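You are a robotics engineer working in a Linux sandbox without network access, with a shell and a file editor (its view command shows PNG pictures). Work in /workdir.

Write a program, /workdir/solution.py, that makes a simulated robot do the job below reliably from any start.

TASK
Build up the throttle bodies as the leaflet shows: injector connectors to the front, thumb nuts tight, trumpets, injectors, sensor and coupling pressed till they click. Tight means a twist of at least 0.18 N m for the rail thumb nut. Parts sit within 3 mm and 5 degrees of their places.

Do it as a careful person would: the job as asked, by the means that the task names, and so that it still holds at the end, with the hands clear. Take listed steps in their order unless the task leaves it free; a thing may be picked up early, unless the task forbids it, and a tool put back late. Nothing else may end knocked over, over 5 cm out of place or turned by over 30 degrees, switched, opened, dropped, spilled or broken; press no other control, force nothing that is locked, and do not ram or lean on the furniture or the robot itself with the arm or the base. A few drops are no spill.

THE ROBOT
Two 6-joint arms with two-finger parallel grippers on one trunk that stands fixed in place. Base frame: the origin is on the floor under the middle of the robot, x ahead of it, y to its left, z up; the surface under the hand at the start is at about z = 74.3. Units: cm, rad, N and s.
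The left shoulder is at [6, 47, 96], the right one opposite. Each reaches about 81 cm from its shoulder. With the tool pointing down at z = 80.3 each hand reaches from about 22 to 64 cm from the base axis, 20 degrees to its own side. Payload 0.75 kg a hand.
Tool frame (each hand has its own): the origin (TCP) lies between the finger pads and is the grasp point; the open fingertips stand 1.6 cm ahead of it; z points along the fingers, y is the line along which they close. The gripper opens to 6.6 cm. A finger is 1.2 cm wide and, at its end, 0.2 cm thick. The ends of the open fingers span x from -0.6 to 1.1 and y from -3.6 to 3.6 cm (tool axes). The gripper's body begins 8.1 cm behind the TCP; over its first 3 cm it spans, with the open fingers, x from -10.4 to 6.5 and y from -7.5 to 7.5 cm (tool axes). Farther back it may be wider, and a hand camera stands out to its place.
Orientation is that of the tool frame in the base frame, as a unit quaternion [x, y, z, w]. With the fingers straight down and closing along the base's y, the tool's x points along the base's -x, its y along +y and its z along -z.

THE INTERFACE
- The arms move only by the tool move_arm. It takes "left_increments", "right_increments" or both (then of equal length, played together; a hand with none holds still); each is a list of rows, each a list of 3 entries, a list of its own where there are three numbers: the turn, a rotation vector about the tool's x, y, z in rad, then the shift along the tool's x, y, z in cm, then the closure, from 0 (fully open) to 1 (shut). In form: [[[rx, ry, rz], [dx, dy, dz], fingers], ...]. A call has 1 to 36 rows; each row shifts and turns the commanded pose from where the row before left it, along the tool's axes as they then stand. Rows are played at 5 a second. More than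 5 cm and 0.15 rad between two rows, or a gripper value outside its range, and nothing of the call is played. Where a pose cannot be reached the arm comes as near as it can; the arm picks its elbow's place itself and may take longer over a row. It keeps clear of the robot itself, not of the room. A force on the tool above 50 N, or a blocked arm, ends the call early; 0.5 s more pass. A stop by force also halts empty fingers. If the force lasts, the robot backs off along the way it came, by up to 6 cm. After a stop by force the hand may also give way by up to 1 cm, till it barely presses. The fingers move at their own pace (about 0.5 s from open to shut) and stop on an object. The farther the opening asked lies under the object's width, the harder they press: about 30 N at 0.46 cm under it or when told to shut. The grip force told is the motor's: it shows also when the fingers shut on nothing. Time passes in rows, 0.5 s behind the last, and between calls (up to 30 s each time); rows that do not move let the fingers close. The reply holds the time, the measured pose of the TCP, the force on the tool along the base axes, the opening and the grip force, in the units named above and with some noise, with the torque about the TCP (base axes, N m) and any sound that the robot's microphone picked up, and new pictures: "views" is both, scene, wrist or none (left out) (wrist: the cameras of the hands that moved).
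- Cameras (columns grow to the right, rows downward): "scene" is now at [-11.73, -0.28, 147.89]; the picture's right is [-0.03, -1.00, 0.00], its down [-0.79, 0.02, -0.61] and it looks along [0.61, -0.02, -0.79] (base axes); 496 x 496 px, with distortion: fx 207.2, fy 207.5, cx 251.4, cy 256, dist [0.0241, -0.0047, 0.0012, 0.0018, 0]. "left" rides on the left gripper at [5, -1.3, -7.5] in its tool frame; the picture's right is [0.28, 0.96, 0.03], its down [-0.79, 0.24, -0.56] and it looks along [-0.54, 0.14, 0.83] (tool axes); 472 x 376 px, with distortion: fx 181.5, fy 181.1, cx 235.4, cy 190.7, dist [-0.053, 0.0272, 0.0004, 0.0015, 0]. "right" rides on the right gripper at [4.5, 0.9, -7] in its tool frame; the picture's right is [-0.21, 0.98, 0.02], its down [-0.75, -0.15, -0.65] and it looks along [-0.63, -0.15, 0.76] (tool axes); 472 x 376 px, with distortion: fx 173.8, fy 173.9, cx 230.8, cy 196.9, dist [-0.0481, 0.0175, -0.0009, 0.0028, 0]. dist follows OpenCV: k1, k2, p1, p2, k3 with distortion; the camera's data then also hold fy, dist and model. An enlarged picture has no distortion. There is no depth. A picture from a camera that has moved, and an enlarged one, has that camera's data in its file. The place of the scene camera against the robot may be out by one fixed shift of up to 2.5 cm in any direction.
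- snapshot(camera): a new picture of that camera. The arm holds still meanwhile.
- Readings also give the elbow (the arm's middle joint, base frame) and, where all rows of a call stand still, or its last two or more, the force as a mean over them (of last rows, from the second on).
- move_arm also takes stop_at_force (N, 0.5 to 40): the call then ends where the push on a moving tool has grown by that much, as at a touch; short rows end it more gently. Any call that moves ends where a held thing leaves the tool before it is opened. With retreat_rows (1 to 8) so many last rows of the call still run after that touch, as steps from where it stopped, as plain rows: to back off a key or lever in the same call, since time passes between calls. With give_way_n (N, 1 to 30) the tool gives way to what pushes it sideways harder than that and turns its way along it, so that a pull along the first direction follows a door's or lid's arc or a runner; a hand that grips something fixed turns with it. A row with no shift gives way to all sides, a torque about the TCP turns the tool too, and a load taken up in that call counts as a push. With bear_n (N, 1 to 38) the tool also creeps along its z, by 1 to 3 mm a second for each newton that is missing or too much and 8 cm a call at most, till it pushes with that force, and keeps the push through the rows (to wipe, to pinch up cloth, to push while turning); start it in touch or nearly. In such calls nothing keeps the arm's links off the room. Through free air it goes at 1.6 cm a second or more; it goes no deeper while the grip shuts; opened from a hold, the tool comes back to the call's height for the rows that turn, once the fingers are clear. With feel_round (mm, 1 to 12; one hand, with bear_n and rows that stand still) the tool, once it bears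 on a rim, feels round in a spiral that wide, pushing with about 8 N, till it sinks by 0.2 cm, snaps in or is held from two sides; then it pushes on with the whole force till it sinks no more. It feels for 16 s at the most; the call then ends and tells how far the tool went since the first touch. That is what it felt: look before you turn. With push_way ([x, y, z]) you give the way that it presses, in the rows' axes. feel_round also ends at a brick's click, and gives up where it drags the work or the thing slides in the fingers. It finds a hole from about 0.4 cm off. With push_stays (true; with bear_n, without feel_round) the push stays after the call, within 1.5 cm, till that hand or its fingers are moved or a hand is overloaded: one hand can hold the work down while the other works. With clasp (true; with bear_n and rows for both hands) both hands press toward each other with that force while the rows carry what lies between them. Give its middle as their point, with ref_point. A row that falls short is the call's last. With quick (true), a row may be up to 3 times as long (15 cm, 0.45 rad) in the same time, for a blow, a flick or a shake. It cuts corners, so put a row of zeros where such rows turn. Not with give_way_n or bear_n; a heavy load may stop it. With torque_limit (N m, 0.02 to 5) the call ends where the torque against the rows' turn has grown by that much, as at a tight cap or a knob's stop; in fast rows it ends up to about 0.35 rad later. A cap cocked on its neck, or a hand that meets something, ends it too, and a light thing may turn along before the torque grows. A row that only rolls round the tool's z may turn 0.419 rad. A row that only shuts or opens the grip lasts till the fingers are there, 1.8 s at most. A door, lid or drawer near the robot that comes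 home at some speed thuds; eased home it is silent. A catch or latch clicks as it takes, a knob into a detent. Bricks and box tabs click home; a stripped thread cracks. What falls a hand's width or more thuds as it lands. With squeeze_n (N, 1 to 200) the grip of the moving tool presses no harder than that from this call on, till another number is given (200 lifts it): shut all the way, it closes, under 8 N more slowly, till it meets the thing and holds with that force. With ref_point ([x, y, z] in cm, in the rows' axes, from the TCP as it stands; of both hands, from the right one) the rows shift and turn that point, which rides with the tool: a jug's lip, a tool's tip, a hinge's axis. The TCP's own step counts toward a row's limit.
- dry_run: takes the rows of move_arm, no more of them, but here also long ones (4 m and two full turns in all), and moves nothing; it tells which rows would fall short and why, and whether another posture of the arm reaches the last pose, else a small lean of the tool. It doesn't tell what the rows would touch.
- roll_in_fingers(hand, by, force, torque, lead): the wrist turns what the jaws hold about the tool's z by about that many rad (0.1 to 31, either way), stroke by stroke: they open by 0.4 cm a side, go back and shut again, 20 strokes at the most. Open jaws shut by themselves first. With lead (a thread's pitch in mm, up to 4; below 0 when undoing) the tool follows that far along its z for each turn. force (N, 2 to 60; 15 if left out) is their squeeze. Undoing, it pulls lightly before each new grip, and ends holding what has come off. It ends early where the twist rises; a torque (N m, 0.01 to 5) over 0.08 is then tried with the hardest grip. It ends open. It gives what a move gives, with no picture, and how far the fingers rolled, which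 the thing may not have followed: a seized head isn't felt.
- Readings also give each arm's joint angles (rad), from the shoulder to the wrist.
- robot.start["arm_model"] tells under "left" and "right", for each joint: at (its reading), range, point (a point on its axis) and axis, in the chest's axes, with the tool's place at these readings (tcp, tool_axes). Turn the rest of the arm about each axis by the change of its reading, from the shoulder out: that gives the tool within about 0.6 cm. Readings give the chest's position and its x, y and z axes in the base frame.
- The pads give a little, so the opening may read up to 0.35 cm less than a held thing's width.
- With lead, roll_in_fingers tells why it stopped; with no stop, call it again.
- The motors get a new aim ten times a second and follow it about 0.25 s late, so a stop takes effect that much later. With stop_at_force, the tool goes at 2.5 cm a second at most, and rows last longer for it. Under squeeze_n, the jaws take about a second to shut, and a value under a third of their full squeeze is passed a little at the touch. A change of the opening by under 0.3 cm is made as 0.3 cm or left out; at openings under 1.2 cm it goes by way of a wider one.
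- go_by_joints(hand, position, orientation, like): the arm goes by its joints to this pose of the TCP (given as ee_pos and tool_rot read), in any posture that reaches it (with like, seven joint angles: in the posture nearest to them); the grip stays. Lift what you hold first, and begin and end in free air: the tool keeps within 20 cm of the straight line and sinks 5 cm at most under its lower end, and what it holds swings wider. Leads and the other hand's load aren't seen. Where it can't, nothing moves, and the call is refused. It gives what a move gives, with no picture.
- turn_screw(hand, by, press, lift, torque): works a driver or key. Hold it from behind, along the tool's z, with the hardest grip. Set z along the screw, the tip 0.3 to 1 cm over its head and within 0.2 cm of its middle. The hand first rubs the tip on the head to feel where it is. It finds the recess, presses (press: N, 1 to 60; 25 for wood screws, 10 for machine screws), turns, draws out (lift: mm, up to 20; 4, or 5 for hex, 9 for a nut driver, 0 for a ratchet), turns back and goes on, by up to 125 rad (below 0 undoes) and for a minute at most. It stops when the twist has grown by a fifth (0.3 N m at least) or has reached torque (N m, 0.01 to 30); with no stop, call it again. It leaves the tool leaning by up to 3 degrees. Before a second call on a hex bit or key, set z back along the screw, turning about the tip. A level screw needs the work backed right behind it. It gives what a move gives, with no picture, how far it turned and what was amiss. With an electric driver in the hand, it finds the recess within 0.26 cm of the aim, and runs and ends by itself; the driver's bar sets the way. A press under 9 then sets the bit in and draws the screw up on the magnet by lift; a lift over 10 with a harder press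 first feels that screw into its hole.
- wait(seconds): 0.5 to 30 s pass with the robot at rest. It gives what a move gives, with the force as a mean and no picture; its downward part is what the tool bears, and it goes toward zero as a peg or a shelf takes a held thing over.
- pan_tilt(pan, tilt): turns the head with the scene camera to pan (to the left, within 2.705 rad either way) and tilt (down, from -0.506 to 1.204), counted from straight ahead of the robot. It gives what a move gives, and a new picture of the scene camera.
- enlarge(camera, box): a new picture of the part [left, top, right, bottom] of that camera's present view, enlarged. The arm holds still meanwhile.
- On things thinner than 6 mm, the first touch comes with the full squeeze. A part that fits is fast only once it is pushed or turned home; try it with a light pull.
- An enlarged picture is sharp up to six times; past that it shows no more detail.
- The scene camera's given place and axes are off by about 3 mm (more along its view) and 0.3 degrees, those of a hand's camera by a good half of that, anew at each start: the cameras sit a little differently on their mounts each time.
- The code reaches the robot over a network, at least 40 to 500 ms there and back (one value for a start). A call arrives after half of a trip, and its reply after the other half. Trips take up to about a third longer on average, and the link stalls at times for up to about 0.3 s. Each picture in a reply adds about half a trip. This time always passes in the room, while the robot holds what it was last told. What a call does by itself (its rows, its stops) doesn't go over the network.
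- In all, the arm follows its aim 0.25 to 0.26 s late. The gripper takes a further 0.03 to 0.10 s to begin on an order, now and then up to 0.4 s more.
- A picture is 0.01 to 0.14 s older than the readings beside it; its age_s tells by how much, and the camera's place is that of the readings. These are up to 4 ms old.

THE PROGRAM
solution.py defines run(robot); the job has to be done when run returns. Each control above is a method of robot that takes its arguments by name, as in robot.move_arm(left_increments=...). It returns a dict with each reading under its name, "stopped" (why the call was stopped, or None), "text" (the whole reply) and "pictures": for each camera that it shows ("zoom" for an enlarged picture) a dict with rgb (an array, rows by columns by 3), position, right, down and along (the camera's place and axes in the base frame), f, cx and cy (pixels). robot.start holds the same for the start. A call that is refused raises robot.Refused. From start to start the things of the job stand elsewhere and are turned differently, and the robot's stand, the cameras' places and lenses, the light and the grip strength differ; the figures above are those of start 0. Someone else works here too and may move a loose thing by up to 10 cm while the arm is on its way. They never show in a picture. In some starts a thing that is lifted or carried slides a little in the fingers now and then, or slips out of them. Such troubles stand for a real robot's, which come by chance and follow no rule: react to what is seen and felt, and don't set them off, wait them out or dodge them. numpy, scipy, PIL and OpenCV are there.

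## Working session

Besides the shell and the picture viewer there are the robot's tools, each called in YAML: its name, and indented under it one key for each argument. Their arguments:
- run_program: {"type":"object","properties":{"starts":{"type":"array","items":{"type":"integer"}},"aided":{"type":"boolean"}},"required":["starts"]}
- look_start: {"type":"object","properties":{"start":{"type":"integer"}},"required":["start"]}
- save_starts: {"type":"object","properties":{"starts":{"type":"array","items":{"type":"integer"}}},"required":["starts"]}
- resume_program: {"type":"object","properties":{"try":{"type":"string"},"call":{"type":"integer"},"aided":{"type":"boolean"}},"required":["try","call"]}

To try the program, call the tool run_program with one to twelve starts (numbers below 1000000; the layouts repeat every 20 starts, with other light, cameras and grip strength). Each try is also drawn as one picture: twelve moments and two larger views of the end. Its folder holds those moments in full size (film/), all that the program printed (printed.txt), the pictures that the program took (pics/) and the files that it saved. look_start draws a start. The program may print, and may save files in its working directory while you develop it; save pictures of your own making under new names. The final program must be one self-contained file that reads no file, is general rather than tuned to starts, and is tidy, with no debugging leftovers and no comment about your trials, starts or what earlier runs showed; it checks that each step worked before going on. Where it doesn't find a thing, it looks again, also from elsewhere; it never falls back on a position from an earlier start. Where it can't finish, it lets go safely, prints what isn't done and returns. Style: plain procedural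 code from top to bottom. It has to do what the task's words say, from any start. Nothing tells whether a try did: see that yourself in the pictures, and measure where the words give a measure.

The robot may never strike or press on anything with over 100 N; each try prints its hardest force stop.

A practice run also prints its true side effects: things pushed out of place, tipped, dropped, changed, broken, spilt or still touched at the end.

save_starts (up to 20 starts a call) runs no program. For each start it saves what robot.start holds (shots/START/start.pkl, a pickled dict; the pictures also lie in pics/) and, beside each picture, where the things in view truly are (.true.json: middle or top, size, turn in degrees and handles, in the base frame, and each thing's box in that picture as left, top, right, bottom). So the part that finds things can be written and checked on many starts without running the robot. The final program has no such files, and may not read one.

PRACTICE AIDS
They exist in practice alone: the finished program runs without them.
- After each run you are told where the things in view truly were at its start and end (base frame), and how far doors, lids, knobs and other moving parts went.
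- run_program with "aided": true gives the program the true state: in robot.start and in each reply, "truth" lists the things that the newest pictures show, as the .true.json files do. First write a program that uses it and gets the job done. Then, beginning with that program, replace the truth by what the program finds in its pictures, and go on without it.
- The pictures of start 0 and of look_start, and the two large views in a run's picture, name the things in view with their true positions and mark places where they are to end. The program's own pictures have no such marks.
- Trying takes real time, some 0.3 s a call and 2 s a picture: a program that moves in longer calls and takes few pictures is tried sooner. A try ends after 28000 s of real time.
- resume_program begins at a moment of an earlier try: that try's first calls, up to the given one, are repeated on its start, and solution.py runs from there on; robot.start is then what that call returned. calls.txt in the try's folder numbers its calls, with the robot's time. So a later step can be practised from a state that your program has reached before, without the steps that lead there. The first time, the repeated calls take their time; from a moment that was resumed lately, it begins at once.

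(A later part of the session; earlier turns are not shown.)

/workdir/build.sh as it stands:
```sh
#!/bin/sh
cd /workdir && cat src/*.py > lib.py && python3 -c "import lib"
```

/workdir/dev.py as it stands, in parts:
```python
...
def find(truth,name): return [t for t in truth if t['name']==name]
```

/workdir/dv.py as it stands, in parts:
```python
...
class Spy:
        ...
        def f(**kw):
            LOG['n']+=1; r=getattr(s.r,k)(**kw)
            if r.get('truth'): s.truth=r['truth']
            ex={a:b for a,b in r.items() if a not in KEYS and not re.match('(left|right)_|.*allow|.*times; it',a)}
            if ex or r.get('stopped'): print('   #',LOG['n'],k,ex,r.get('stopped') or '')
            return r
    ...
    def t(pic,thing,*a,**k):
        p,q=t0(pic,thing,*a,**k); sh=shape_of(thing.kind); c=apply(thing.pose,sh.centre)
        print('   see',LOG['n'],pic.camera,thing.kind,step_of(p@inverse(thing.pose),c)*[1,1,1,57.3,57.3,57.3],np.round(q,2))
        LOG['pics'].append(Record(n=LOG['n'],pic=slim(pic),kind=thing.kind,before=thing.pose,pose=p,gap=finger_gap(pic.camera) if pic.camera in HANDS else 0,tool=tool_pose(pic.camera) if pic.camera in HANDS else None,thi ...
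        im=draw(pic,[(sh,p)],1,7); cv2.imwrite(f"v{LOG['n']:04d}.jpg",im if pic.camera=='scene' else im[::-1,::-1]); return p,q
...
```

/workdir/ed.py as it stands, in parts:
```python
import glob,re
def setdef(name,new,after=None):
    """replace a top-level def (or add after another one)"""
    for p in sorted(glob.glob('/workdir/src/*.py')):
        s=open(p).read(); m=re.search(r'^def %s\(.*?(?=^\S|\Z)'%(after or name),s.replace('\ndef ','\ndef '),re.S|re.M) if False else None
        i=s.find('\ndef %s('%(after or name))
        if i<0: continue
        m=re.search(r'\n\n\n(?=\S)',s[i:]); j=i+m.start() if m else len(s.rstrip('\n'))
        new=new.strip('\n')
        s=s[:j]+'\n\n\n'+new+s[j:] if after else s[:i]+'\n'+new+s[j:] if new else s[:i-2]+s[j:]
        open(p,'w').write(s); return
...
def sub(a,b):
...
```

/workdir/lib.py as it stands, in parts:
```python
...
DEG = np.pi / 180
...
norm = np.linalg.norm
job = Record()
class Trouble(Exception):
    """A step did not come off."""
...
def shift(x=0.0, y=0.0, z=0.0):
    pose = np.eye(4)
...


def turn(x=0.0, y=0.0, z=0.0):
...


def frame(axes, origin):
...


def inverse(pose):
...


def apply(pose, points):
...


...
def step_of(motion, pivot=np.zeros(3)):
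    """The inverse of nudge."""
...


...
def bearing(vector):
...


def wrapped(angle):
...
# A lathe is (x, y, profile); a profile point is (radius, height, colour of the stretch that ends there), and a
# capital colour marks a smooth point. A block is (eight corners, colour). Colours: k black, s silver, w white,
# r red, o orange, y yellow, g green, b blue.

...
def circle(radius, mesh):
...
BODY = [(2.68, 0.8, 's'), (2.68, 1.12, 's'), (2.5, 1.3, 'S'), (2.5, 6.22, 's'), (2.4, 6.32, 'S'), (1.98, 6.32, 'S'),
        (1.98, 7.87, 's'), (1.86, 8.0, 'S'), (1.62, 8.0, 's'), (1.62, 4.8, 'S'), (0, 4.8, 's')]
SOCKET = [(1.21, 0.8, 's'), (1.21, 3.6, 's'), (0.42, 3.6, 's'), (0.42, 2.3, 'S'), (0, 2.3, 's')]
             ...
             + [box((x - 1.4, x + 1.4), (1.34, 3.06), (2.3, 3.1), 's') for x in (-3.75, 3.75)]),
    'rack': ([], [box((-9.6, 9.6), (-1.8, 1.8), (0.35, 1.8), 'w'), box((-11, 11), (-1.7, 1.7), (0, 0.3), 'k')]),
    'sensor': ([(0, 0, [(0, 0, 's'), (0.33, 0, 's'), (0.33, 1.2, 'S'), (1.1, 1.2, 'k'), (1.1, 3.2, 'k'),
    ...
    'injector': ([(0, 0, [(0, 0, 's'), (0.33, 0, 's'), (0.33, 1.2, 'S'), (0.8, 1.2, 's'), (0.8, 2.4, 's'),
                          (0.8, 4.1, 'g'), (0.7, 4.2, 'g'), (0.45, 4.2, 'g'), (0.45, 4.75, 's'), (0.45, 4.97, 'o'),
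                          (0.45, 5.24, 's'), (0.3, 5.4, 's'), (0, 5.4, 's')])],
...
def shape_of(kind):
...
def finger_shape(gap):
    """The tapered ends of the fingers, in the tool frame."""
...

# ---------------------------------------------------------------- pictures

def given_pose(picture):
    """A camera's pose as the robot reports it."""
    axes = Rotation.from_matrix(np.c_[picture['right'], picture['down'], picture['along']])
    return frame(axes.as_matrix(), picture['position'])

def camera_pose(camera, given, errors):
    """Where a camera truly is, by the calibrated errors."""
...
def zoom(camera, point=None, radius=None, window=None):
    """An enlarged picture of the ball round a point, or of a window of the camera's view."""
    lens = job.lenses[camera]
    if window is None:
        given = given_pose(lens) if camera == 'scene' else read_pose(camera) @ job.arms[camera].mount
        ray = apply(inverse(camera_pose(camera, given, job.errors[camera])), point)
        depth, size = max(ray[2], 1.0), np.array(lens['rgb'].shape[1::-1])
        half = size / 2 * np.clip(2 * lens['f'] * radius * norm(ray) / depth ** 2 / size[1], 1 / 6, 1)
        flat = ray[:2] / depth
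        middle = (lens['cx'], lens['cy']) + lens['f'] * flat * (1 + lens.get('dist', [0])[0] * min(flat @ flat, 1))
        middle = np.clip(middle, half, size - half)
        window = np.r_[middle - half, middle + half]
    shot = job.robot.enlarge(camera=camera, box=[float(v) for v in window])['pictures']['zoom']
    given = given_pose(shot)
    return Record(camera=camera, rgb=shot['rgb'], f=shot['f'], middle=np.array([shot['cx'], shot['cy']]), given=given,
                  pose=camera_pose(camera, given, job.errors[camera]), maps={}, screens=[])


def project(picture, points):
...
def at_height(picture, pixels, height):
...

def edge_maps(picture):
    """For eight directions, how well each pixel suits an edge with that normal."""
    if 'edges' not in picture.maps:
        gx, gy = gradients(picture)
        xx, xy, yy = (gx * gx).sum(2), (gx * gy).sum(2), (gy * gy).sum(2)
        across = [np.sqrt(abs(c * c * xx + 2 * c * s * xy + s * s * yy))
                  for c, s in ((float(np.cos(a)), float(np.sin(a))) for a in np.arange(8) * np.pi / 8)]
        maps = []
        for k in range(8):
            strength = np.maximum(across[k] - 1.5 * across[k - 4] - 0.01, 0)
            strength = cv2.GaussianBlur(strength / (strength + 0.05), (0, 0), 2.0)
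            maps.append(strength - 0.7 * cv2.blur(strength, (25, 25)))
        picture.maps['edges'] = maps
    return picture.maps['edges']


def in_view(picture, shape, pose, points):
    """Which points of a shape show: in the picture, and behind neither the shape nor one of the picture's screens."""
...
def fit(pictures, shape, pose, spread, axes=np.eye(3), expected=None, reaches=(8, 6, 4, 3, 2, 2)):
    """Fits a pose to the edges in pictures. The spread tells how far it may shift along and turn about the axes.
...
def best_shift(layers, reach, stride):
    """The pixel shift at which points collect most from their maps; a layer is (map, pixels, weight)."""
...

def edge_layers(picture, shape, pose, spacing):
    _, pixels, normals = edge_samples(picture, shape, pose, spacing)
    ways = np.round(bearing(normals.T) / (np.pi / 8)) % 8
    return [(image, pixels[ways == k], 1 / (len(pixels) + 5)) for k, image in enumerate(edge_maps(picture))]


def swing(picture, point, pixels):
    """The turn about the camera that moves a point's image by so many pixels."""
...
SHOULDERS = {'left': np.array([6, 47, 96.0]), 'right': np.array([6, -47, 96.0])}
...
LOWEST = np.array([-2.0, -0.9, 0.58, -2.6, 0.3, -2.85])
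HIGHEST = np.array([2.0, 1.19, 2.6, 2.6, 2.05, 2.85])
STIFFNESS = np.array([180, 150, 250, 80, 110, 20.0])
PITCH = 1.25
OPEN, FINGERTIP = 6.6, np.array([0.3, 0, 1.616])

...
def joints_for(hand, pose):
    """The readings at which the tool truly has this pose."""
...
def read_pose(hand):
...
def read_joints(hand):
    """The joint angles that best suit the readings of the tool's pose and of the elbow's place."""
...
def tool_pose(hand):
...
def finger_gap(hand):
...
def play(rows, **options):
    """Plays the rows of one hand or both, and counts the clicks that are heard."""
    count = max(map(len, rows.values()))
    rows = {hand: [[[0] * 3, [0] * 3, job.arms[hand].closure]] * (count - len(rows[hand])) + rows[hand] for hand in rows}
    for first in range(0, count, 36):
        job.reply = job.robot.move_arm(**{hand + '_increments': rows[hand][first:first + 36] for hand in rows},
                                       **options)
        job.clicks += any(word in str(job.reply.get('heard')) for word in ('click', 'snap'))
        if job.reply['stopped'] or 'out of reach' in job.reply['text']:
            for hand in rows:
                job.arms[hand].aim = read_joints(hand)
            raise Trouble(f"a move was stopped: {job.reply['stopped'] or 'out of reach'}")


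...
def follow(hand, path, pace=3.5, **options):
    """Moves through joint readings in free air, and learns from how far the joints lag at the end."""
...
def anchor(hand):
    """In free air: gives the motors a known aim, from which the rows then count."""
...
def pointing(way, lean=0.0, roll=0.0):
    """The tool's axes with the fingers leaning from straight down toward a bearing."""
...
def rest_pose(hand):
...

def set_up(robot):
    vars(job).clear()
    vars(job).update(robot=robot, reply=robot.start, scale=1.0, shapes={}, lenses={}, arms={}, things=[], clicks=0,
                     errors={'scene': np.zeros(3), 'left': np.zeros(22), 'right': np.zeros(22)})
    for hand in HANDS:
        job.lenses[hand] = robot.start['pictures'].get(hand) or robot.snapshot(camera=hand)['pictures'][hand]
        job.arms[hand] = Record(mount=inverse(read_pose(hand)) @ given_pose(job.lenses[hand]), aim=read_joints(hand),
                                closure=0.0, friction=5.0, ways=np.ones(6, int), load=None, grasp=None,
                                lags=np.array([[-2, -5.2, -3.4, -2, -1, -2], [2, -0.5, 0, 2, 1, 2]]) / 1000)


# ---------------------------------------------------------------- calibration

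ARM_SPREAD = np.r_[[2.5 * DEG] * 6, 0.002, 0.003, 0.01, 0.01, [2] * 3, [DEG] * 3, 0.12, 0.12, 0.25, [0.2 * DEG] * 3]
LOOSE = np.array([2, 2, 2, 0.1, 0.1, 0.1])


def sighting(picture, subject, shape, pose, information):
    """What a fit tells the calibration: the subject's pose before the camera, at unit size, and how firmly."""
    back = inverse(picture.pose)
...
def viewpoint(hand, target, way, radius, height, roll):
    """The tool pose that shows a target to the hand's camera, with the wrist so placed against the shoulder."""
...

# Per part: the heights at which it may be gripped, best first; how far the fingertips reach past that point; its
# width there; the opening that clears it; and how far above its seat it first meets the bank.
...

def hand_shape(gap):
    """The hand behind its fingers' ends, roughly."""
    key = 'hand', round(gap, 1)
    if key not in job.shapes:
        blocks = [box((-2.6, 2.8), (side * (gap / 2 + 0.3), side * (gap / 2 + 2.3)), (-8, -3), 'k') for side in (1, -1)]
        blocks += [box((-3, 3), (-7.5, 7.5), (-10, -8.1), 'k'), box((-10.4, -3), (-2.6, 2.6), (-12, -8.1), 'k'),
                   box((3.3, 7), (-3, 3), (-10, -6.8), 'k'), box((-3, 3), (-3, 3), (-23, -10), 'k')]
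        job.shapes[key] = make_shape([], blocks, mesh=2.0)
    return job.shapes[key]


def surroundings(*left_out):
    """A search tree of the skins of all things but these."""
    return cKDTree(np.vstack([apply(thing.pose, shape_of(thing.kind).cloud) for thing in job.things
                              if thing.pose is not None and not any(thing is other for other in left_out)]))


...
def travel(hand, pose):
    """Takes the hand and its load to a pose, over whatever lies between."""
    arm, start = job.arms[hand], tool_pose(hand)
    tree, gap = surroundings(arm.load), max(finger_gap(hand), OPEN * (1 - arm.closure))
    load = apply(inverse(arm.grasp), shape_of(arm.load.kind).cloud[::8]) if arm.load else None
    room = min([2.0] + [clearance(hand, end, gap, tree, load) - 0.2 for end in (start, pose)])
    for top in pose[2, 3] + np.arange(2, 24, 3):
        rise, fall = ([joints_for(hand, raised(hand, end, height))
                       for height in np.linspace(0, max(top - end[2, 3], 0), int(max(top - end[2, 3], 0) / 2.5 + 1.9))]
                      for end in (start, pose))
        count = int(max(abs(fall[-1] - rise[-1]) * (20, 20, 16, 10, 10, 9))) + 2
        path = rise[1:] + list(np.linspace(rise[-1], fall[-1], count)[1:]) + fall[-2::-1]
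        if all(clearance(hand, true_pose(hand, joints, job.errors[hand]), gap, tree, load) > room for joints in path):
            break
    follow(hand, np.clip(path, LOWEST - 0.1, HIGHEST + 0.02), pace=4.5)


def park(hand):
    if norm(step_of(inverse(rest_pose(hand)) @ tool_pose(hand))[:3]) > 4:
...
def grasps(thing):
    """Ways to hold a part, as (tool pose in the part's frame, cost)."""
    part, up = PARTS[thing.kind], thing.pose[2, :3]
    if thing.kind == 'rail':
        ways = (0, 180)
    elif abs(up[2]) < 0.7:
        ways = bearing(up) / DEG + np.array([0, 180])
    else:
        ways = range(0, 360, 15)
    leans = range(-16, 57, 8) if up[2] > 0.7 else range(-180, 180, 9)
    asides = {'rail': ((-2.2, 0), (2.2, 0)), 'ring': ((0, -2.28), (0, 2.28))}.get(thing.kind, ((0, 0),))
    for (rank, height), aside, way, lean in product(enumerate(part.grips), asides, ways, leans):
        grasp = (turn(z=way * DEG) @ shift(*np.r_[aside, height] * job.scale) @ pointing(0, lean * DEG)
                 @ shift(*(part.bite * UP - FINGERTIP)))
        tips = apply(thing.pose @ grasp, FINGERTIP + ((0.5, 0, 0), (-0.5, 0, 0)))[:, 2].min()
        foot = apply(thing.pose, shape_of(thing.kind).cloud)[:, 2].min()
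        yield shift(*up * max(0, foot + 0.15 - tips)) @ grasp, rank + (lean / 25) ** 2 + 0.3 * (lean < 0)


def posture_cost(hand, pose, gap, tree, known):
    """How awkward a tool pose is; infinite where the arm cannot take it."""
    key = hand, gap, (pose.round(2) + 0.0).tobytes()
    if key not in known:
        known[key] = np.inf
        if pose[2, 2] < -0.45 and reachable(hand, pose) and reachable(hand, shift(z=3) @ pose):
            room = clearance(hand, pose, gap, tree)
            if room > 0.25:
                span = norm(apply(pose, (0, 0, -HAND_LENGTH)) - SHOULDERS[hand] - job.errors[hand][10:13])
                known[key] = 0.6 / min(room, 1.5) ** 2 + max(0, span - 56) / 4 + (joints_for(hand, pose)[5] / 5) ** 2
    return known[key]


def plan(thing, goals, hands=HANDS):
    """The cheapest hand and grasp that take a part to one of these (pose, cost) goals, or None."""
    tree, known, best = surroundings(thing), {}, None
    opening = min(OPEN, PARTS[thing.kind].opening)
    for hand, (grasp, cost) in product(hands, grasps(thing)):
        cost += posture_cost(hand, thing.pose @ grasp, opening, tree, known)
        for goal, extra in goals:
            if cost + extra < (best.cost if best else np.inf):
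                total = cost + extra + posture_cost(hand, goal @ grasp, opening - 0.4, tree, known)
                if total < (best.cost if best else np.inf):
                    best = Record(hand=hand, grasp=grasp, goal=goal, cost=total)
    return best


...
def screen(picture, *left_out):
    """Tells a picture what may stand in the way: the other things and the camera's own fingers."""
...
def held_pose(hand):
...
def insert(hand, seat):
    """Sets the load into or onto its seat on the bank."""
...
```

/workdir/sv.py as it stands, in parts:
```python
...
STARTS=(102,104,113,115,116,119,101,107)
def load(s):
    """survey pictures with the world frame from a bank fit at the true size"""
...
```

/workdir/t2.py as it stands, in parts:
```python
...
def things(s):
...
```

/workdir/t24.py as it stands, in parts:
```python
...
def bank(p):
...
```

```bash
cd /workdir && cat > e1.py <<'E'
from ed import *
sub("(1.62, 4.8, 'S'), (0, 4.8, 's')]","(1.62, 4.8, 'S'), (0, 4.8, 'y')]")
sub("(0.45, 4.97, 'o')","(0.45, 4.97, 's')")
setdef(None,'''
def colour_maps(picture):
    """How surely each pixel has each of the telling colours."""
    if 'colours' not in picture.maps:
        image = cv2.GaussianBlur((picture.rgb / job.greys[picture.camera]).astype(np.float32), (0, 0), 0.8)
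        hue, saturation, value = cv2.split(cv2.cvtColor(image, cv2.COLOR_RGB2HSV))
        vivid = np.clip((saturation * value / (value + 0.15) - 0.12) / 0.15, 0, 1)
        maps = {colour: vivid * np.clip(3 - 2 * abs((hue - middle + 180) % 360 - 180) / width, 0, 1)
                for colour, (middle, width) in HUES.items()}
        picture.maps['colours'] = dict(maps, k=np.clip((0.62 - value) / 0.15, 0, 1) * (1 - vivid))
    return picture.maps['colours']
''',after='edge_maps')
sub('''# ---------------------------------------------------------------- pictures

''','''# ---------------------------------------------------------------- pictures

HUES = {'r': (0, 10), 'o': (18, 10), 'y': (44, 14), 'g': (130, 40), 'b': (220, 25)}


''')
setdef(None,'''
def colour_layers(picture, shape, pose):
    maps = colour_maps(picture)
    picks = np.flatnonzero(np.isin(shape.colours, list(maps)))
    picks = picks[::len(picks) // 400 * 2 + 1]
    picks = picks[in_view(picture, shape, pose, shape.skin[picks])]
    pixels = [project(picture, apply(pose, shape.skin[picks[shape.colours[picks] == colour]])) for colour in maps]
    total = sum(np.sqrt(len(some)) for some in pixels) + 0.5
    return [(image, some, 1 / total / np.sqrt(len(some))) for image, some in zip(maps.values(), pixels) if len(some)]
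''',after='edge_layers')
setdef(None,'''
def match(picture, kind, guesses, reach, spread, axes=np.eye(3)):
    """Looks for a thing within so many cm of some guessed poses; gives the best pose and a score from 0 to 1."""
    shape, starts, best = shape_of(kind), [], (guesses[0], 0.0)
    for guess in guesses:
        centre = apply(guess, shape.centre)
        size = picture.f / norm(centre - picture.pose[:3, 3])
        layers = edge_layers(picture, shape, guess, np.clip(shape.radius * size / 12, 2, 8))
        layers += [(image, pixels, weight / 3) for image, pixels, weight in colour_layers(picture, shape, guess)]
        pixels, score = best_shift(layers, reach * size, 2)
        starts.append((score, guess, shift(*(apply(swing(picture, centre, pixels), centre) - centre)) @ guess))
    starts.sort(key=lambda start: -start[0])
    reaches = np.round(np.geomspace(np.clip(shape.radius * size / 9, 4, 12), 2 if size < 15 else 3, 7))
    for _, guess, pose in starts[:4]:
        pose, found, _ = fit([picture], shape, pose, spread, axes, guess, reaches)
        score = np.sqrt(found * sum(weight * image[tuple(pixels.round().astype(int).T[::-1])].sum()
                                    for image, pixels, weight in colour_layers(picture, shape, pose)))
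        if score > best[1]:
            best = pose, score
    return best
''',after='swing')
sub("pose=camera_pose(camera, given, job.errors[camera]), maps={}, screens=[])","pose=camera_pose(camera, given, job.errors[camera]), maps={}, screens=[])")
open('src/f_survey.py','w').write('''# ---------------------------------------------------------------- finding things

# Per kind: how many there are, the colour that gives it away, and how it may lie: (tilt, roll, height, turns to try).
LOOKS = {
    'bank': (1, 'k', [(0, 0, 0, 60)]),
    'rail': (1, 'r', [(0, 0, 0, 45), (90, 0, 0, 60)]),
    'long trumpet': (1, 'y', [(0, 0, 0, 1), (180, 0, 0, 1), (85, 0, 0, 18)]),
    'short trumpet': (2, 'b', [(0, 0, 0, 1), (180, 0, 0, 1), (83, 0, 0, 18)]),
    'ring': (3, 'o', [(0, 0, 0, 1)]),
    'injector': (3, 'g', [(0, 0, 0.6, 18), (90, 90, 0, 18), (90, -90, 0, 18)]),
    'sensor': (1, 'y', [(0, 0, 0.6, 1), (90, 0, 0, 18)]),
    'coupling': (1, 'y', [(0, 0, 0, 1), (90, 0, 0, 18)]),
    'nut': (2, 'k', [(0, 0, 0, 1), (180, 0, 0, 1), (90, 0, 0, 12)]),
}
SURE = 0.55


def resting_poses(picture, kind, pixel, floor):
    """The poses in which a thing may lie on a floor with its telling colour round this pixel."""
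    shape, (_, colour, rests) = shape_of(kind), LOOKS[kind]
    for tilt, roll, height, count in rests:
        for way in np.arange(count) * 2 * np.pi / count:
            pose = turn(z=way) @ turn(x=tilt * DEG) @ turn(z=roll * DEG)
            pose[2, 3] = floor + height * job.scale - apply(pose, shape.cloud)[:, 2].min()
            middle = apply(pose, shape.skin[shape.colours == colour].mean(0))
            yield shift(*at_height(picture, pixel, middle[2]) - middle) @ pose


def patches(picture, kind):
    """The middles of patches of a thing's colour that no known thing accounts for, the largest first."""
    shape, colour, eye = shape_of(kind), LOOKS[kind][1], picture.pose[:3, 3]
    mask = (colour_maps(picture)[colour] > 0.5).astype(np.uint8)
    for body, pose in picture.screens:
        points = apply(pose, body.skin[(body.colours == colour) | (colour == 'k')])
        for pixel, far in zip(np.clip(project(picture, points), -99, 999), norm(points - eye, axis=1)):
            cv2.circle(mask, (int(pixel[0]), int(pixel[1])), int((0.3 + body.mesh / 2) * picture.f / far + 1), 0, -1)
    _, _, stats, middles = cv2.connectedComponentsWithStats(cv2.morphologyEx(mask, cv2.MORPH_CLOSE, np.ones((3, 3))))
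    size = picture.f / norm(at_height(picture, middles, job.table + 1) - eye, axis=1)
    shares = stats[:, 4] / (size * shape.mesh) ** 2 / np.sum(shape.colours == colour)
    return [middles[k] for k in np.argsort(-shares) if k > 0 and 0.04 < shares[k] < 0.9]


def search(picture, kind, sides=(-72, 72), depths=(0,)):
    """The things of a kind that a picture shows between these y on the table, as (pose, score)."""
    finds = []
    for pixel in patches(picture, kind)[:8]:
        x, y, _ = place = at_height(picture, pixel, job.table + 1)
        if 12 < x < 80 and sides[0] < y < sides[1]:
            on_bank = kind != 'bank' and (abs(apply(inverse(job.bank.pose), place)[:2]) < (14, 5)).all()
            guesses = [pose for depth in depths
                       for pose in resting_poses(picture, kind, pixel, job.table + depth + 0.8 * on_bank)]
            finds.append(match(picture, kind, guesses, min(4, 0.7 * shape_of(kind).radius),
                               [3, 3, 0.1 + max(depths), 0.004, 0.004, 0.15]))
    return finds


''')
sub("errors={'scene'","greys={}, errors={'scene'")
E
python3 e1.py && ./build.sh && cat > t33.py <<'E'
from sv import *
import sys
for s in STARTS:
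    o,T,q=load(s); job.greys={'scene':np.median(job.lenses['scene']['rgb'][200:300,120:380].reshape(-1,3),0)}
    B=job.bank.pose; sc=job.scale; tb=job.table; t0=time.time()
    job.scale=.97; job.table=74.3; pic=o['tiles'][1]; pic.screens=[]
    F=search(pic,'bank',depths=(-3,0,3)); print(s,'bank',[(round(q,2),(step_of(P@inverse(B),B[:3,3])*[1,1,1,57,57,57])[[0,1,2,5]].round(1)) for P,q in F],round(time.time()-t0))
    job.scale=sc; job.table=tb; out=[]
    for kind in list(LOOKS)[1:]:
        F=[]
        for pic,sides in zip(o['tiles'],((20,72),(-20,20),(-72,-20))):
            lib.screen(pic); F+=search(pic,kind,sides)
        F.sort(key=lambda f:-f[1]); txt=''
        for i,(P,q) in enumerate(F):
            c=apply(P,shape_of(kind).centre); t=min([t for t in T if t.kind==kind],key=lambda t:norm(apply(t.pose,shape_of(kind).centre)-c))
            d=norm(apply(t.pose,shape_of(kind).centre)-c); ti=np.degrees(np.arccos(np.clip(P[:3,2]@t.pose[:3,2],-1,1))); yw=np.degrees(wrapped(bearing(P[:,0])-bearing(t.pose[:,0])))
            txt+=f" {q:.2f}"+(f"(d{d:.1f})" if d>.4 else '')+(f"(t{ti:.0f})" if ti>10 and d<2 else '')+(f"(y{yw:.0f})" if kind in('injector','rail') and d<2 else '')
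            if i<LOOKS[kind][0] and q>SURE: job.things.append(Record(kind=kind,pose=P,seat=None))
        out.append(kind[:5]+txt)
    print('   ',' | '.join(out),round(time.time()-t0))
E
python3 t33.py 2>&1 | cut -c1-600 | tail -40
```

```text
102 bank [(np.float64(0.71), array([-0.3,  0. ,  0.3, -0. ])), (np.float64(0.37), array([ 31.5, -11.7,  -1.7, -93.8])), (np.float64(0.47), array([-31.9, -14.8,  -2.9, 178.2])), (np.float64(0.15), array([-29. ,  18.9,  -1.9,  -0.7]))] 4
    rail 0.66(y-179) 0.32(d57.6) 0.19(d48.7) | long  0.63 0.30(d44.9) | short 0.77 0.75 0.25(d16.7) 0.23(d15.3) | ring 0.95 0.93 0.88 0.12(d59.8) 0.09(d63.1) 0.00(d11.1) | injec 0.54(y-4) 0.52(y-4) 0.51(y-4) | senso 0.49 0.47(d47.3) 0.44(d49.7) 0.43(d57.7) 0.41(d53.3) 0.30(d33.3) 0.22(d13.8) | coupl 0.63(d34.3) 0.54(d58.6) 0.51(d54.3) 0.49(t171) 0.46(d52.9) 0.45(d53.8) 0.38(d28.9) | nut 0.74 0.67 0.56(d45.2) 0.47(d24.7) 0.46(d57.8) 0.45(d54.7) 0.39(d28.0) 0.36(d5.1) 0.34(d27.0) 0.33(d28.2) 10
104 bank [(np.float64(0.75), array([ 1.1, -0.1, -1.3, -0.1]))] 1
    rail 0.69(d0.9)(t90)(y-0) 0.49(d42.4) 0.30(d38.6) | long  0.61 | short 0.53(d1.5)(t83) | ring 0.94(d0.5) 0.87(d0.7) 0.84(d0.4) 0.27(d19.3) 0.00(d13.5) | injec 0.56(d0.4)(y7) 0.55(y7) 0.52(y7) | senso 0.53(d0.6) 0.40(d55.7) 0.38(d34.9) 0.25(d13.1) | coupl 0.65 0.64(d35.0) 0.42(d27.5) 0.38(d52.4) | nut 0.68(d0.6) 0.64(d0.5) 0.49(d22.9) 0.43(d23.3) 0.41(d24.9) 0.37(d24.5) 0.25(d21.6) 5
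113 bank [(np.float64(0.73), array([ 2.6, -0.5, -3.2, -0. ])), (np.float64(0.52), array([  35. ,  -17.2,   -4.3, -178.9])), (np.float64(0.13), array([-29.5,  28.5,  -1.1, -21.3])), (np.float64(0.36), array([ -30.4,   -6.4,   -5. , -169.2]))] 4
    rail 0.79(d0.8)(t90)(y-1) 0.32(d15.1) | long  0.63 | short 0.74 | ring 0.94 0.93 0.88 0.00(d27.7) | injec 0.62(y-0) 0.54(y-0) 0.50(y-0) | senso 0.44 0.39(d51.7) 0.30(d35.2) 0.14(d14.9) | coupl 0.73 0.57(d36.1) 0.36(d51.8) 0.00(d29.2) | nut 0.74 0.73 0.61(d41.9) 0.45(d54.6) 0.44(d52.0) 0.43(d11.3) 0.42(d42.9) 0.33(d73.5) 0.29(d8.9) 0.24(d16.3) 8
115 bank [(np.float64(0.72), array([ 2.3,  0.2, -2.8,  0.1])), (np.float64(0.35), array([  25.5,   -1.6,    3.1, -106.7])), (np.float64(0.42), array([-30.9, -23.3,  -5.4, 153.5]))] 3
    rail 0.91(d0.7)(t90)(y-180) 0.38(d15.1) 0.23(d18.3) | long  0.65 0.35(d29.9) 0.24(d49.9) | short 0.79 0.72(d0.4) 0.24(d33.7) 0.24(d47.9) | ring 0.97 0.94 0.93(d0.5) 0.00(d15.9) | injec 0.66(y5) 0.62(y4) 0.62(y4) | senso 0.58(d42.9) 0.55 0.51(d46.4) 0.42(d45.5) 0.34(d26.6) 0.10(d5.0) 0.07(d9.3) 0.05(d13.6) | coupl 0.73 0.61(d26.4) 0.46(d51.5) 0.41(d51.9) 0.16(d23.3) 0.02(d26.1) 0.01(d23.5) | nut 0.83 0.81 0.51(d45.0) 0.49(d41.3) 0.46(d17.2) 0.12(d9.5) 9
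116 bank [(np.float64(0.67), array([ 0.7,  0.1, -0.8,  0.1])), (np.float64(0.11), array([-40.3, -19.5,  -2.5,  41.5]))] 2
    rail 0.76(y-179) | long  0.65 0.25(d20.9) 0.23(d17.2) | short 0.82 0.73 | ring 0.84 0.80(d0.4) 0.79 0.32(d18.2) 0.00(d11.9) | injec 0.59(y10) 0.54(y9) 0.54(y-8) | senso 0.53(d2.5) 0.39(d56.0) 0.29(d4.0) 0.27(d15.5) 0.06(d9.3) | coupl 0.59(d15.9) 0.58 0.45(d9.5) 0.39(d46.9) 0.38(d13.1) | nut 0.76 0.75 0.50(d7.3) 0.38(d31.3) 0.37(d11.5) 0.32(d18.8) 0.28(d19.2) 6
119 bank [(np.float64(0.72), array([-1.4, -0. ,  1.7, -0.1])), (np.float64(0.08), array([-32.7,  -3. ,   0.9,  92.5])), (np.float64(0.44), array([  32.3,  -24.3,   -6. , -169. ]))] 4
    rail 0.75(y-0) 0.18(d62.6) | long  0.65 0.29(d20.7) | short 0.74(d0.4) 0.74 0.24(d32.5) 0.21(d26.5) | ring 0.96 0.95 0.82 0.09(d44.1) 0.06(d41.0) 0.00(d15.3) | injec 0.61(y6) 0.59(y5) 0.58(y5) | senso 0.54(d0.4) 0.46(d67.0) 0.43(d59.3) 0.40(d57.1) 0.40(d27.9) 0.39(d62.7) 0.11(d12.7) 0.08(d7.7) 0.07(d17.1) | coupl 0.70 0.63(d23.9) 0.62(d28.7) 0.52(d59.9) 0.51(d54.6) 0.47(d55.0) 0.42(d51.1) 0.32(d26.0) 0.05(d22.2) | nut 0.80 0.74 0.54(d34.3) 0.43(d47.6) 0.42(d51.1) 0.14(d7.7) 9
101 bank [(np.float64(0.71), array([ 0.3,  0. , -0.4, -0.1])), (np.float64(0.3), array([ 18.3, -16.3,  -0.8,  -1.2])), (np.float64(0.08), array([-36.9, -21.5,  -2.1,  69.9]))] 4
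    rail 0.74(d1.0)(t90)(y-180) 0.40(d45.6) 0.28(d47.9) 0.25(d33.5) | long  0.58 0.31(d38.1) | short 0.78 0.74 0.26(d16.2) 0.25(d16.5) | ring 0.96 0.94 0.85 0.00(d22.4) | injec 0.52(y-4) 0.51(y-4) 0.49(y-4) | senso 0.55 0.49(d47.5) 0.42(d47.9) 0.38(d60.0) 0.36(d52.6) 0.35(d35.1) 0.24(d3.6) | coupl 0.65 0.52(d48.5) 0.47(d41.8) 0.43(d38.3) 0.38(d42.6) 0.36(d33.6) | nut 0.75 0.73 0.51(d28.8) 0.48(d41.2) 0.46(d45.5) 0.45(d27.2) 0.44(d15.1) 0.39(d58.4) 0.31(d16.9) 0.21(d14.0) 9
107 bank [(np.float64(0.72), array([ 1.2, -0.2, -1.4, -0.2]))] 1
    rail 0.93(d1.0)(t90)(y-1) 0.26(d54.4) 0.25(d51.9) | long  0.63(d0.6) | short 0.73 0.68(d0.9) | ring 0.97(d0.6) 0.96 0.82(d0.5) 0.32(d24.0) 0.00(d10.5) | injec 0.59(d0.4)(y4) 0.59(d0.4)(y5) 0.57(d0.5)(y6) | senso 0.55(d0.6) 0.48(d47.3) 0.32(d16.6) | coupl 0.69 0.61(d17.6) 0.40(d42.1) | nut 0.82(d0.4) 0.80(d0.6) 0.47(d13.2) 0.43(d35.8) 0.28(d12.3) 0.09(d10.4) 5
```

```bash
cd /workdir && cat > e1.py <<'E'
from ed import *
sub("""        picture.maps['colours'] = dict(maps, k=np.clip((0.62 - value) / 0.15, 0, 1) * (1 - vivid))""",
"""        dark = np.clip((0.6 - value) / 0.15, 0, 1)
        picture.maps['colours'] = dict(maps, k=dark * (1 - vivid), s=(1 - dark) * (1 - vivid))""")
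sub("2 if size < 15 else 3, 7))","3, 7))")
E
python3 e1.py; ./build.sh; cat >> sv.py <<'E'
def fake(o,point,radius=10):
    """a 6x close-up pieced together from the stored pictures"""
    p0=o['fine'][0]; f=p0.f if radius<=10 else 850.; ray=apply(inverse(p0.pose),point); mid=248-f*ray[:2]/ray[2]
    im=np.zeros((496,496,3),np.uint8); u,v=np.meshgrid(np.arange(496.),np.arange(496.))
    for p in o['tiles']+(sorted(o['fine'],key=lambda p:-norm(p.middle-mid)) if radius<=10 else []):
        if abs(p.f-f)<1: m=mid+(p.middle-mid)-np.round(p.middle-mid)
        else: m=mid
        x,y=((u-m[0])/f*p.f+p.middle[0]).astype('f4'),((v-m[1])/f*p.f+p.middle[1]).astype('f4')
        ok=(x>1)&(x<494)&(y>1)&(y<494); im[ok]=cv2.remap(p.rgb,x,y,cv2.INTER_CUBIC)[ok]
    return Record(camera='scene',rgb=im,f=f,middle=mid,given=p0.given,pose=p0.pose,maps={},screens=[])
E
cat > t33.py <<'E'
from sv import *
import sys
for s in STARTS:
    o,T,q=load(s); job.greys={'scene':np.median(job.lenses['scene']['rgb'][200:300,120:380].reshape(-1,3),0)}
    t0=time.time(); out=[]
    for kind in list(LOOKS)[1:]:
        F=[]
        for pic,sides in zip(o['tiles'],((20,72),(-20,20),(-72,-20))):
            lib.screen(pic)
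            for px in patches(pic,kind):
                pl=at_height(pic,px,job.table+1)
                if 12<pl[0]<80 and sides[0]<pl[1]<sides[1]:
                    p2=lib.screen(fake(o,pl)) if sys.argv[1]=='1' else pic
                    G=list(resting_poses(p2,kind,project(p2,pl),job.table)); a=[g for g in G if g[2,2]>.9]; b=[g for g in G if g[2,2]<=.9]
                    r=[match(p2,kind,g,min(4,shape_of(kind).radius*.8),[3,3,.1,.004,.004,.15]) for g in (a,b) if g]
                    F.append((*max(r,key=lambda x:x[1]),[x[1] for x in r]))
        F.sort(key=lambda f:-f[1]); txt=''
        for i,(P,q,r) in enumerate(F[:LOOKS[kind][0]+1]):
            c=apply(P,shape_of(kind).centre); t=min([t for t in T if t.kind==kind],key=lambda t:norm(apply(t.pose,shape_of(kind).centre)-c))
            d=norm(apply(t.pose,shape_of(kind).centre)-c); ti=np.degrees(np.arccos(np.clip(P[:3,2]@t.pose[:3,2],-1,1)))
            txt+=' '+('/'.join(f"{x*100:.0f}" for x in r)+('!' if ti>15 or d>1 else '') if d<4 else f"[{q*100:.0f}@{c[0]:.0f}]")
            if i<LOOKS[kind][0] and q>.5: job.things.append(Record(kind=kind,pose=P,seat=None))
        out.append(kind[:3]+txt)
    print(s,' |'.join(out),round(time.time()-t0))
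E
python3 t33.py 0 2>&1 | cut -c1-300 | tail -10 & python3 t33.py 1 > tmp/o1.txt 2>&1; wait; cut -c1-300 tmp/o1.txt | tail
```

```text
102 rai 73/74! [38@71] |lon 69/62 [33@74] |sho 85/74 82/76 [29@76] |rin 96 94 88 [22@44] |inj 63/47 61/50 61/52 |sen 66/46 [51@81] |cou 38/64! [55@60] |nut 81/75 79/71 [57@75] 6
104 rai 77/81! [44@76] |lon 65/59 |sho 78/72 |rin 97 90 86 [32@80] |inj 63/49 60/53 60/52 |sen 63/47 [43@80] |cou 75/47 [62@59] |nut 79/69 75/70 [55@56] 4
113 rai 87/89! [38@74] |lon 72/62 |sho 79/73 |rin 97 95 90 [0@59] |inj 64/56 59/49 59/55 |sen 51/48 [41@77] |cou 77/49 [37@78] |nut 85/82 83/73 [66@58] 4
115 rai 89/90! [48@73] |lon 75/60 [39@76] |sho 86/71 81/75 [29@76] |rin 97 94 93 [0@70] |inj 70/51 64/52 63/54 |sen [67@80] 62/49 |cou 79/48 [64@56] |nut 84/78 82/79 [55@71] 6
116 rai 87/91! |lon 72/63 [28@33] |sho 87/77 84/74 |rin 90 86 82 [37@82] |inj 64/52 64/51 63/54 |sen 61/48 [42@82] |cou [74@67] [64@67] |nut 84/79 83/77 [53@63] 4
119 rai 87/91! [28@80] |lon 74/58 [31@71] |sho 82/75 81/73 [24@74] |rin 97 96 83 [12@44] |inj 68/52 64/53 61/49 |sen 67/45 [53@35] |cou 38/75 [74@58] |nut 86/78 85/77 [56@74] 5
101 rai 87/86 [38@65] |lon 65/64 [33@68] |sho 86/70 83/74 [29@69] |rin 97 97 85 [0@55] |inj 60/42 60/44 57/52 |sen 66/47 [60@74] |cou 71/41 [48@74] |nut 83/77 80/74 [53@68] 6
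107 rai 89/95! [41@76] |lon 71/63 |sho 83/78 82/71 |rin 98 98 84 [33@80] |inj 64/55 64/57 62/59 |sen 63/49 [44@80] |cou 72/43 [34@75] |nut 83/76 82/79 [71@38] 4
102 rai 75/77! [39@72] |lon 71/63 [32@74] |sho 86/66 86/69 [30@76] |rin 95 95 93 [9@44] |inj 71/47 70/47 67/47 |sen 69/50 [56@81] |cou [73@61] 42/56! |nut 83/75 83/73 [59@74] 10
104 rai 69/69 [47@77] |lon 69/58 |sho 79/63 |rin 97 96 96 [29@81] |inj 69/46 68/49 66/47 |sen 71/50 [44@80] |cou 76/48 [50@59] |nut 79/74 77/72 [60@56] 7
113 rai 87/90! [39@76] |lon 71/55 |sho 83/65 |rin 97 97 97 [0@59] |inj 68/44 67/51 66/47 |sen 75/55 [43@79] |cou 76/44 [34@60] |nut 88/78 85/74 [62@58] 7
115 rai 89/92! [48@73] |lon 72/57 [35@76] |sho 87/67 82/74 [26@72] |rin 97 97 97 [0@70] |inj 73/47 70/49 68/51 |sen 72/54 [56@80] |cou 77/49 [68@56] |nut 83/77 82/75 [54@78] 10
116 rai 88/91! |lon 68/56 [25@45] |sho 87/73 86/71 |rin 89 89 89 [29@82] |inj 68/47 67/47 65/50 |sen 65/50 [45@58] |cou [78@67] 71/38 |nut 82/80 82/78 [51@79] 7
119 rai 87/91! [29@74] |lon 72/55 [31@77] |sho 86/66 84/66 [24@77] |rin 98 97 96 [10@44] |inj 72/47 71/49 71/48 |sen 74/55 [52@74] |cou 37/79 [64@58] |nut 84/75 83/78 [49@73] 10
101 rai 83/85! [42@65] |lon 75/62 [29@68] |sho 87/64 84/68 [29@70] |rin 97 97 96 [0@55] |inj 69/44 69/46 67/43 |sen 72/47 [46@72] |cou 78/36 [51@68] |nut 82/74 79/74 [53@75] 11
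107 rai 88/93! [38@76] |lon 71/57 |sho 83/69 83/67 |rin 98 98 96 [25@79] |inj 71/49 69/50 68/51 |sen 76/52 [43@80] |cou 78/46 [36@80] |nut 83/77 82/74 [57@38] 7
```

```bash
cd /workdir && cp -r src old/src_ctx3 && cat > e1.py <<'E'
from ed import *
sub("(0.45, 4.97, 's')","(0.45, 4.97, 'n')")
sub("(0.35, 1.8), 'w')","(0.35, 1.8), 's')")
sub("k black, s silver, w white,\n# r red,","k black, s silver or white,\n# n brown, r red,")
sub("""        job.clicks += any(word in str(job.reply.get('heard')) for word in ('click', 'snap'))
""","""        heard = str(job.reply.get('heard'))
        job.fastened = 'pop' not in heard and (job.fastened or 'snap' in heard or 'click' in heard)
""")
sub("and counts the clicks that are heard","and listens for a part that clicks home or pops off")
sub("PITCH = 1.25\n","")
sub("""    shape, starts, best = shape_of(kind), [], (guesses[0], 0.0)""","""    shape, starts, results = shape_of(kind), [], []""")
sub("""        if score > best[1]:
            best = pose, score
    return best
""","""        results.append((pose, score))
    return max(results, key=lambda result: result[1] * (1.1 if result[0][2, 2] > 0.9 else 1))
""")
setdef('set_up','''
def set_up(robot):
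    """Swings the arms out of the head camera's way and notes each camera's lens and how it shows the bare table."""
    vars(job).clear()
    vars(job).update(robot=robot, reply=robot.start, scale=0.97, table=74.3, shapes={}, lenses={}, greys={}, arms={},
                     things=[], bank=None, fastened=False,
                     errors={'scene': np.zeros(3), 'left': np.zeros(22), 'right': np.zeros(22)})
    for hand in HANDS:
        job.lenses[hand] = robot.start['pictures'].get(hand) or robot.snapshot(camera=hand)['pictures'][hand]
        job.greys[hand] = np.median(job.lenses[hand]['rgb'][:250], (0, 1))
        job.arms[hand] = Record(mount=inverse(read_pose(hand)) @ given_pose(job.lenses[hand]), aim=read_joints(hand),
                                closure=0.0, friction=5.0, ways=np.ones(6, int), load=None, grasp=None,
                                lags=np.array([[-2, -5.2, -3.4, -2, -1, -2], [2, -0.5, 0, 2, 1, 2]]) / 1000)
    for hand in HANDS:
        anchor(hand)
        follow(hand, [joints_for(hand, rest_pose(hand))])
    job.lenses['scene'] = robot.pan_tilt(pan=0, tilt=0.88)['pictures']['scene']
    job.greys['scene'] = np.median(job.lenses['scene']['rgb'][200:300, 120:380], (0, 1))
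''')
E
python3 e1.py
cat > src/f_survey.py <<'E'
# ---------------------------------------------------------------- finding things

# Per kind: how many there are, the colour that gives it away, and how it may lie: (tilt, roll, height, turns to try).
LOOKS = {
    'bank': (1, 'k', [(0, 0, -3, 60), (0, 0, 0, 60), (0, 0, 3, 60)]),
    'rail': (1, 'r', [(0, 0, 0, 45), (90, 0, 0, 60)]),
    'long trumpet': (1, 'y', [(0, 0, 0, 1), (180, 0, 0, 1), (85, 0, 0, 18)]),
    'short trumpet': (2, 'b', [(0, 0, 0, 1), (180, 0, 0, 1), (83, 0, 0, 18)]),
    'ring': (3, 'o', [(0, 0, 0, 1)]),
    'injector': (3, 'g', [(0, 0, 0.6, 18), (90, 90, 0, 18), (90, -90, 0, 18)]),
    'sensor': (1, 'y', [(0, 0, 0.6, 1), (90, 0, 0, 18)]),
    'coupling': (1, 'y', [(0, 0, 0, 1), (90, 0, 0, 18)]),
    'nut': (2, 'k', [(0, 0, 0, 1), (180, 0, 0, 1), (90, 0, 0, 12)]),
}
SURE = 0.52


def things_of(kind):
    return [thing for thing in job.things if thing.kind == kind]


def forget(thing):
    job.things = [other for other in job.things if other is not thing]


def centre_of(thing):
    return apply(thing.pose, shape_of(thing.kind).centre)


def screen(picture, *left_out):
    """Tells a picture what may stand in the way: the other things and the hands."""
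    picture.screens = [(shape_of(thing.kind), thing.pose) for thing in job.things
                       if not any(thing is other for other in left_out)]
    if picture.camera in HANDS:
        picture.screens.append((finger_shape(finger_gap(picture.camera) - 0.1), tool_pose(picture.camera)))
    else:
        picture.screens += [(shape(finger_gap(hand)), tool_pose(hand))
                            for hand in HANDS for shape in (finger_shape, hand_shape)]
    return picture


def close_up(camera, thing, margin=0.6):
    return screen(zoom(camera, centre_of(thing), shape_of(thing.kind).radius + margin), thing)


def move_bank(pose):
    for thing in job.things:
        if thing.seat is not None:
            thing.pose = pose @ thing.seat


def level(pose):
    return shift(*pose[:2, 3], job.table) @ turn(z=bearing(pose[:, 0]))


def see_bank(hand):
    """Fits the bank afresh, as this hand's camera has it."""
    pose, score = match(close_up(hand, job.bank), 'bank', [level(job.bank.pose)], 1.2, [1, 1, 0.5, 0.02, 0.02, 0.05])
    if score < SURE:
        raise Trouble('the bank is not where it was')
    move_bank(pose)


def resting_poses(kind, floor):
    """The poses in which a thing may lie on a floor of this height."""
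    for tilt, roll, height, count in LOOKS[kind][2]:
        pose = turn(x=tilt * DEG) @ turn(z=roll * DEG) @ shift(*-shape_of(kind).centre)
        pose = shift(z=floor + height * job.scale - apply(pose, shape_of(kind).cloud)[:, 2].min()) @ pose
        yield from (turn(z=2 * np.pi * k / count) @ pose for k in range(count))


def patches(picture, kind):
    """The places on the table that show a thing's colour where no known thing accounts for it."""
    shape, colour, eye = shape_of(kind), LOOKS[kind][1], picture.pose[:3, 3]
    mask = (colour_maps(picture)[colour] > 0.5).astype(np.uint8)
    for body, pose in picture.screens:
        points = apply(pose, body.skin[~np.isin(body.colours, list('ksS')) | (colour == 'k')])
        for pixel, far in zip(np.clip(project(picture, points), -99, 999), norm(points - eye, axis=1)):
            cv2.circle(mask, (int(pixel[0]), int(pixel[1])), int((0.3 + body.mesh / 2) * picture.f / far + 1), 0, -1)
    _, _, stats, middles = cv2.connectedComponentsWithStats(cv2.morphologyEx(mask, cv2.MORPH_CLOSE, np.ones((3, 3))))
    places = at_height(picture, middles[1:], job.table + 1)
    shares = stats[1:, 4] * (norm(places - eye, axis=1) / picture.f / shape.mesh) ** 2 / np.sum(shape.colours == colour)
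    keep = (shares > 0.04) & (shares < 0.9) & (abs(places[:, :2] - (46, 0)) < (33, 72)).all(1)
    return places[keep][np.argsort(-shares[keep])][:10]


def identify(camera, kind, place):
    """Tries a kind's resting poses on a close-up of a place; gives the best one and its score."""
    shape = shape_of(kind)
    picture = screen(zoom(camera, place, shape.radius + 2), *things_of('bank') * (kind == 'bank'))
    raised = kind != 'bank' and (abs(apply(inverse(job.bank.pose), place)[:2]) < (14, 5)).all()
    guesses = []
    for pose in resting_poses(kind, job.table + 0.8 * raised):
        middle = apply(pose, shape.skin[shape.colours == LOOKS[kind][1]].mean(0))
        guesses.append(shift(*at_height(picture, project(picture, place), middle[2]) - middle) @ pose)
    depth = 3 if kind == 'bank' else 0.1
    return match(picture, kind, guesses, min(6, 0.8 * shape.radius), [3, 3, depth, 0.004, 0.004, 0.15])


def find_bank(views):
    """Finds the bank by its black plate, wherever it stands."""
    for view in views:
        view.screens = []
    finds = [identify('scene', 'bank', place) for view in views for place in patches(view, 'bank')]
    pose, score = max(finds, key=lambda find: find[1], default=(None, 0))
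    if score < SURE:
        raise Trouble('the bank is not to be seen')
    return pose


def find_parts(views, kind):
    """Adds the missing parts of a kind that these views show."""
    finds, tried = [], []
    while len(things_of(kind)) < LOOKS[kind][0]:
        for view in views:
            for place in patches(screen(view), kind):
                if all(norm(place - other) > 1 for other in tried):
                    tried.append(place)
                    pose, score = identify(view.camera, kind, place)
                    finds.append((score - 0.08 * (place[0] > 72), Record(kind=kind, pose=pose, seat=None)))
        finds = [(score, part) for score, part in finds if score > SURE
                 and all(norm(centre_of(part) - centre_of(thing)) > 1.5 for thing in job.things)]
        if not finds:
            return
        job.things.append(max(finds, key=lambda find: find[0])[1])


def find_rack():
    """The rack is under the injectors that stand in it."""
    feet = [part.pose[:3, 3] for part in things_of('injector') if part.pose[2, 2] > 0.9 and part.seat is None]
    if len(feet) > 1 and not things_of('rack'):
        rack = Record(kind='rack', pose=level(shift(*np.mean(feet, 0)) @ turn(z=bearing(feet[1] - feet[0]))), seat=None)
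        rack.pose, _ = match(close_up('scene', rack, 3), 'rack', [rack.pose], 4, [3, 3, 0.1, 0.004, 0.004, 0.05])
        job.things.append(rack)


def find_missing(views):
    for kind in list(LOOKS)[1:]:
        find_parts(views, kind)
        find_rack()
    return [kind for kind in LOOKS if len(things_of(kind)) < LOOKS[kind][0]]


def table_views():
    return [zoom('scene', (48, y, job.table), 28) for y in (0, 40, -40)]


def still_there(views, thing):
    """Checks a loose thing in the view that has it nearest the middle; one that is hidden there is trusted."""
    view = screen(min(views, key=lambda view: abs(project(view, centre_of(thing))[0] - view.rgb.shape[1] / 2)), thing)
    shape = shape_of(thing.kind)
    if in_view(view, shape, thing.pose, shape.skin[::5]).mean() < 0.15 or centre_of(thing)[0] < 23:
        return True
    return match(view, thing.kind, [thing.pose], 0.6, [0.5, 0.5, 0.1, 0.004, 0.004, 0.05])[1] > SURE


def survey(wanted=()):
    """Brings the list of things up to date. Where a wanted kind is short, the hands' cameras search the table too."""
    for hand in HANDS:
        park(hand)
    views = table_views()
    pose, score = match(screen(views[0], job.bank), 'bank', [level(job.bank.pose)], 2, [2, 2, 0.05, 0.002, 0.002, 0.1])
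    if score < SURE + 0.08:
        pose = find_bank(views)
        pose = shift(*at_height(views[0], project(views[0], pose[:3, 3]), job.table) - pose[:3, 3]) @ pose
    move_bank(level(pose))
    loads = [arm.load for arm in job.arms.values()]
    for thing in job.things:
        if thing.seat is None and thing.kind != 'rack' and not any(thing is load for load in loads):
            if not still_there(views, thing):
                forget(thing)
    missing = find_missing(views)
    for (x, y), hand in product(((46, 8), (26, 18), (60, 30), (40, 56)), HANDS):
        if set(missing) & set(wanted):
            target = np.array([x, np.sign(SHOULDERS[hand][1]) * y, job.table])
            line = (target - SHOULDERS[hand])[:2]
            travel(hand, viewpoint(hand, target, bearing(line), min(norm(line), 50), 22, 0))
            missing = find_missing([zoom(hand, target, 40)])
            park(hand)


E
cat > e1.py <<'E'
from ed import *
import re
p='src/g_plan.py'; s=open(p).read()
i=s.index('# Per part'); j=s.index('def hand_shape')
s=s[:i]+'''# Per part: the height at which it is gripped; how far the fingertips reach past that; its width there; the opening
# that clears it; how far above its seat it first meets the bank; and below what height it has entered.
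PARTS = {
    'sensor': Record(grip=2.4, bite=0.7, width=2.2, opening=3.4, entry=1.2, entered=0.8),
    'injector': Record(grip=4.9, bite=0.5, width=0.9, opening=2.4, entry=1.2, entered=0.8),
    'rail': Record(grip=1.1, bite=0.8, width=2.0, opening=3.2, entry=3.6, entered=0.6),
    'nut': Record(grip=1.0, bite=0.55, width=2.55, opening=3.8, entry=1.6, entered=1.25),
    'coupling': Record(grip=1.5, bite=0.7, width=1.8, opening=3.0, entry=1.2, entered=1.0),
    'ring': Record(grip=0.4, bite=0.25, width=0.2, opening=1.8, entry=1.8, entered=2.2),
    'short trumpet': Record(grip=3.85, bite=1.0, width=5.5, opening=6.6, entry=1.0, entered=0.7),
    'long trumpet': Record(grip=6.05, bite=1.0, width=5.5, opening=6.6, entry=1.0, entered=0.7),
}


'''+s[j:]
open(p,'w').write(s)
sub("if thing.pose is not None and not any(thing is other for other in left_out)]))","if not any(thing is other for other in left_out)]))")
sub("""    follow(hand, np.clip(path, LOWEST - 0.1, HIGHEST + 0.02), pace=4.5)
""","""    follow(hand, np.clip(path, LOWEST - 0.1, HIGHEST + 0.02), pace=4.5)
    if arm.load:
        arm.load.pose = held_pose(hand)
""")
sub("""    for (rank, height), aside, way, lean in product(enumerate(part.grips), asides, ways, leans):
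        grasp = (turn(z=way * DEG) @ shift(*np.r_[aside, height] * job.scale)""","""    foot = apply(thing.pose, shape_of(thing.kind).cloud)[:, 2].min()
    for aside, way, lean in product(asides, ways, leans):
        grasp = (turn(z=way * DEG) @ shift(*np.r_[aside, part.grip] * job.scale)""")
sub("""        foot = apply(thing.pose, shape_of(thing.kind).cloud)[:, 2].min()
        yield shift(*up * max(0, foot + 0.15 - tips)) @ grasp, rank + (lean / 25) ** 2 + 0.3 * (lean < 0)""","""        yield shift(*up * max(0, foot + 0.15 - tips)) @ grasp""")
sub('"""Ways to hold a part, as (tool pose in the part\'s frame, cost)."""','"""Ways to hold a part, as tool poses in the part\'s frame."""')
sub("""                known[key] = 0.6 / min(room, 1.5) ** 2 + max(0, span - 56) / 4 + (joints_for(hand, pose)[5] / 5) ** 2""",
"""                known[key] = (0.6 / min(room, 1.5) ** 2 + max(0, span - 56) / 4 + (joints_for(hand, pose)[5] / 5) ** 2
                              + 5.5 * (1 + pose[2, 2]) + 0.15 * (pose[2, 0] > 0.05))""")
sub("""    for hand, (grasp, cost) in product(hands, grasps(thing)):
        cost += posture_cost""","""    for hand, grasp in product(hands, grasps(thing)):
        cost = posture_cost""")
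E
python3 e1.py; python3 - <<'E'
import sys; sys.path.insert(0,'/workdir')
import lib, numpy as np
print(lib.pointing(0,.3).round(2))
E
```

```text
[[-0.96  0.    0.3   0.  ]
 [ 0.    1.    0.    0.  ]
 [-0.3   0.   -0.96  0.  ]
 [ 0.    0.    0.    1.  ]]
```

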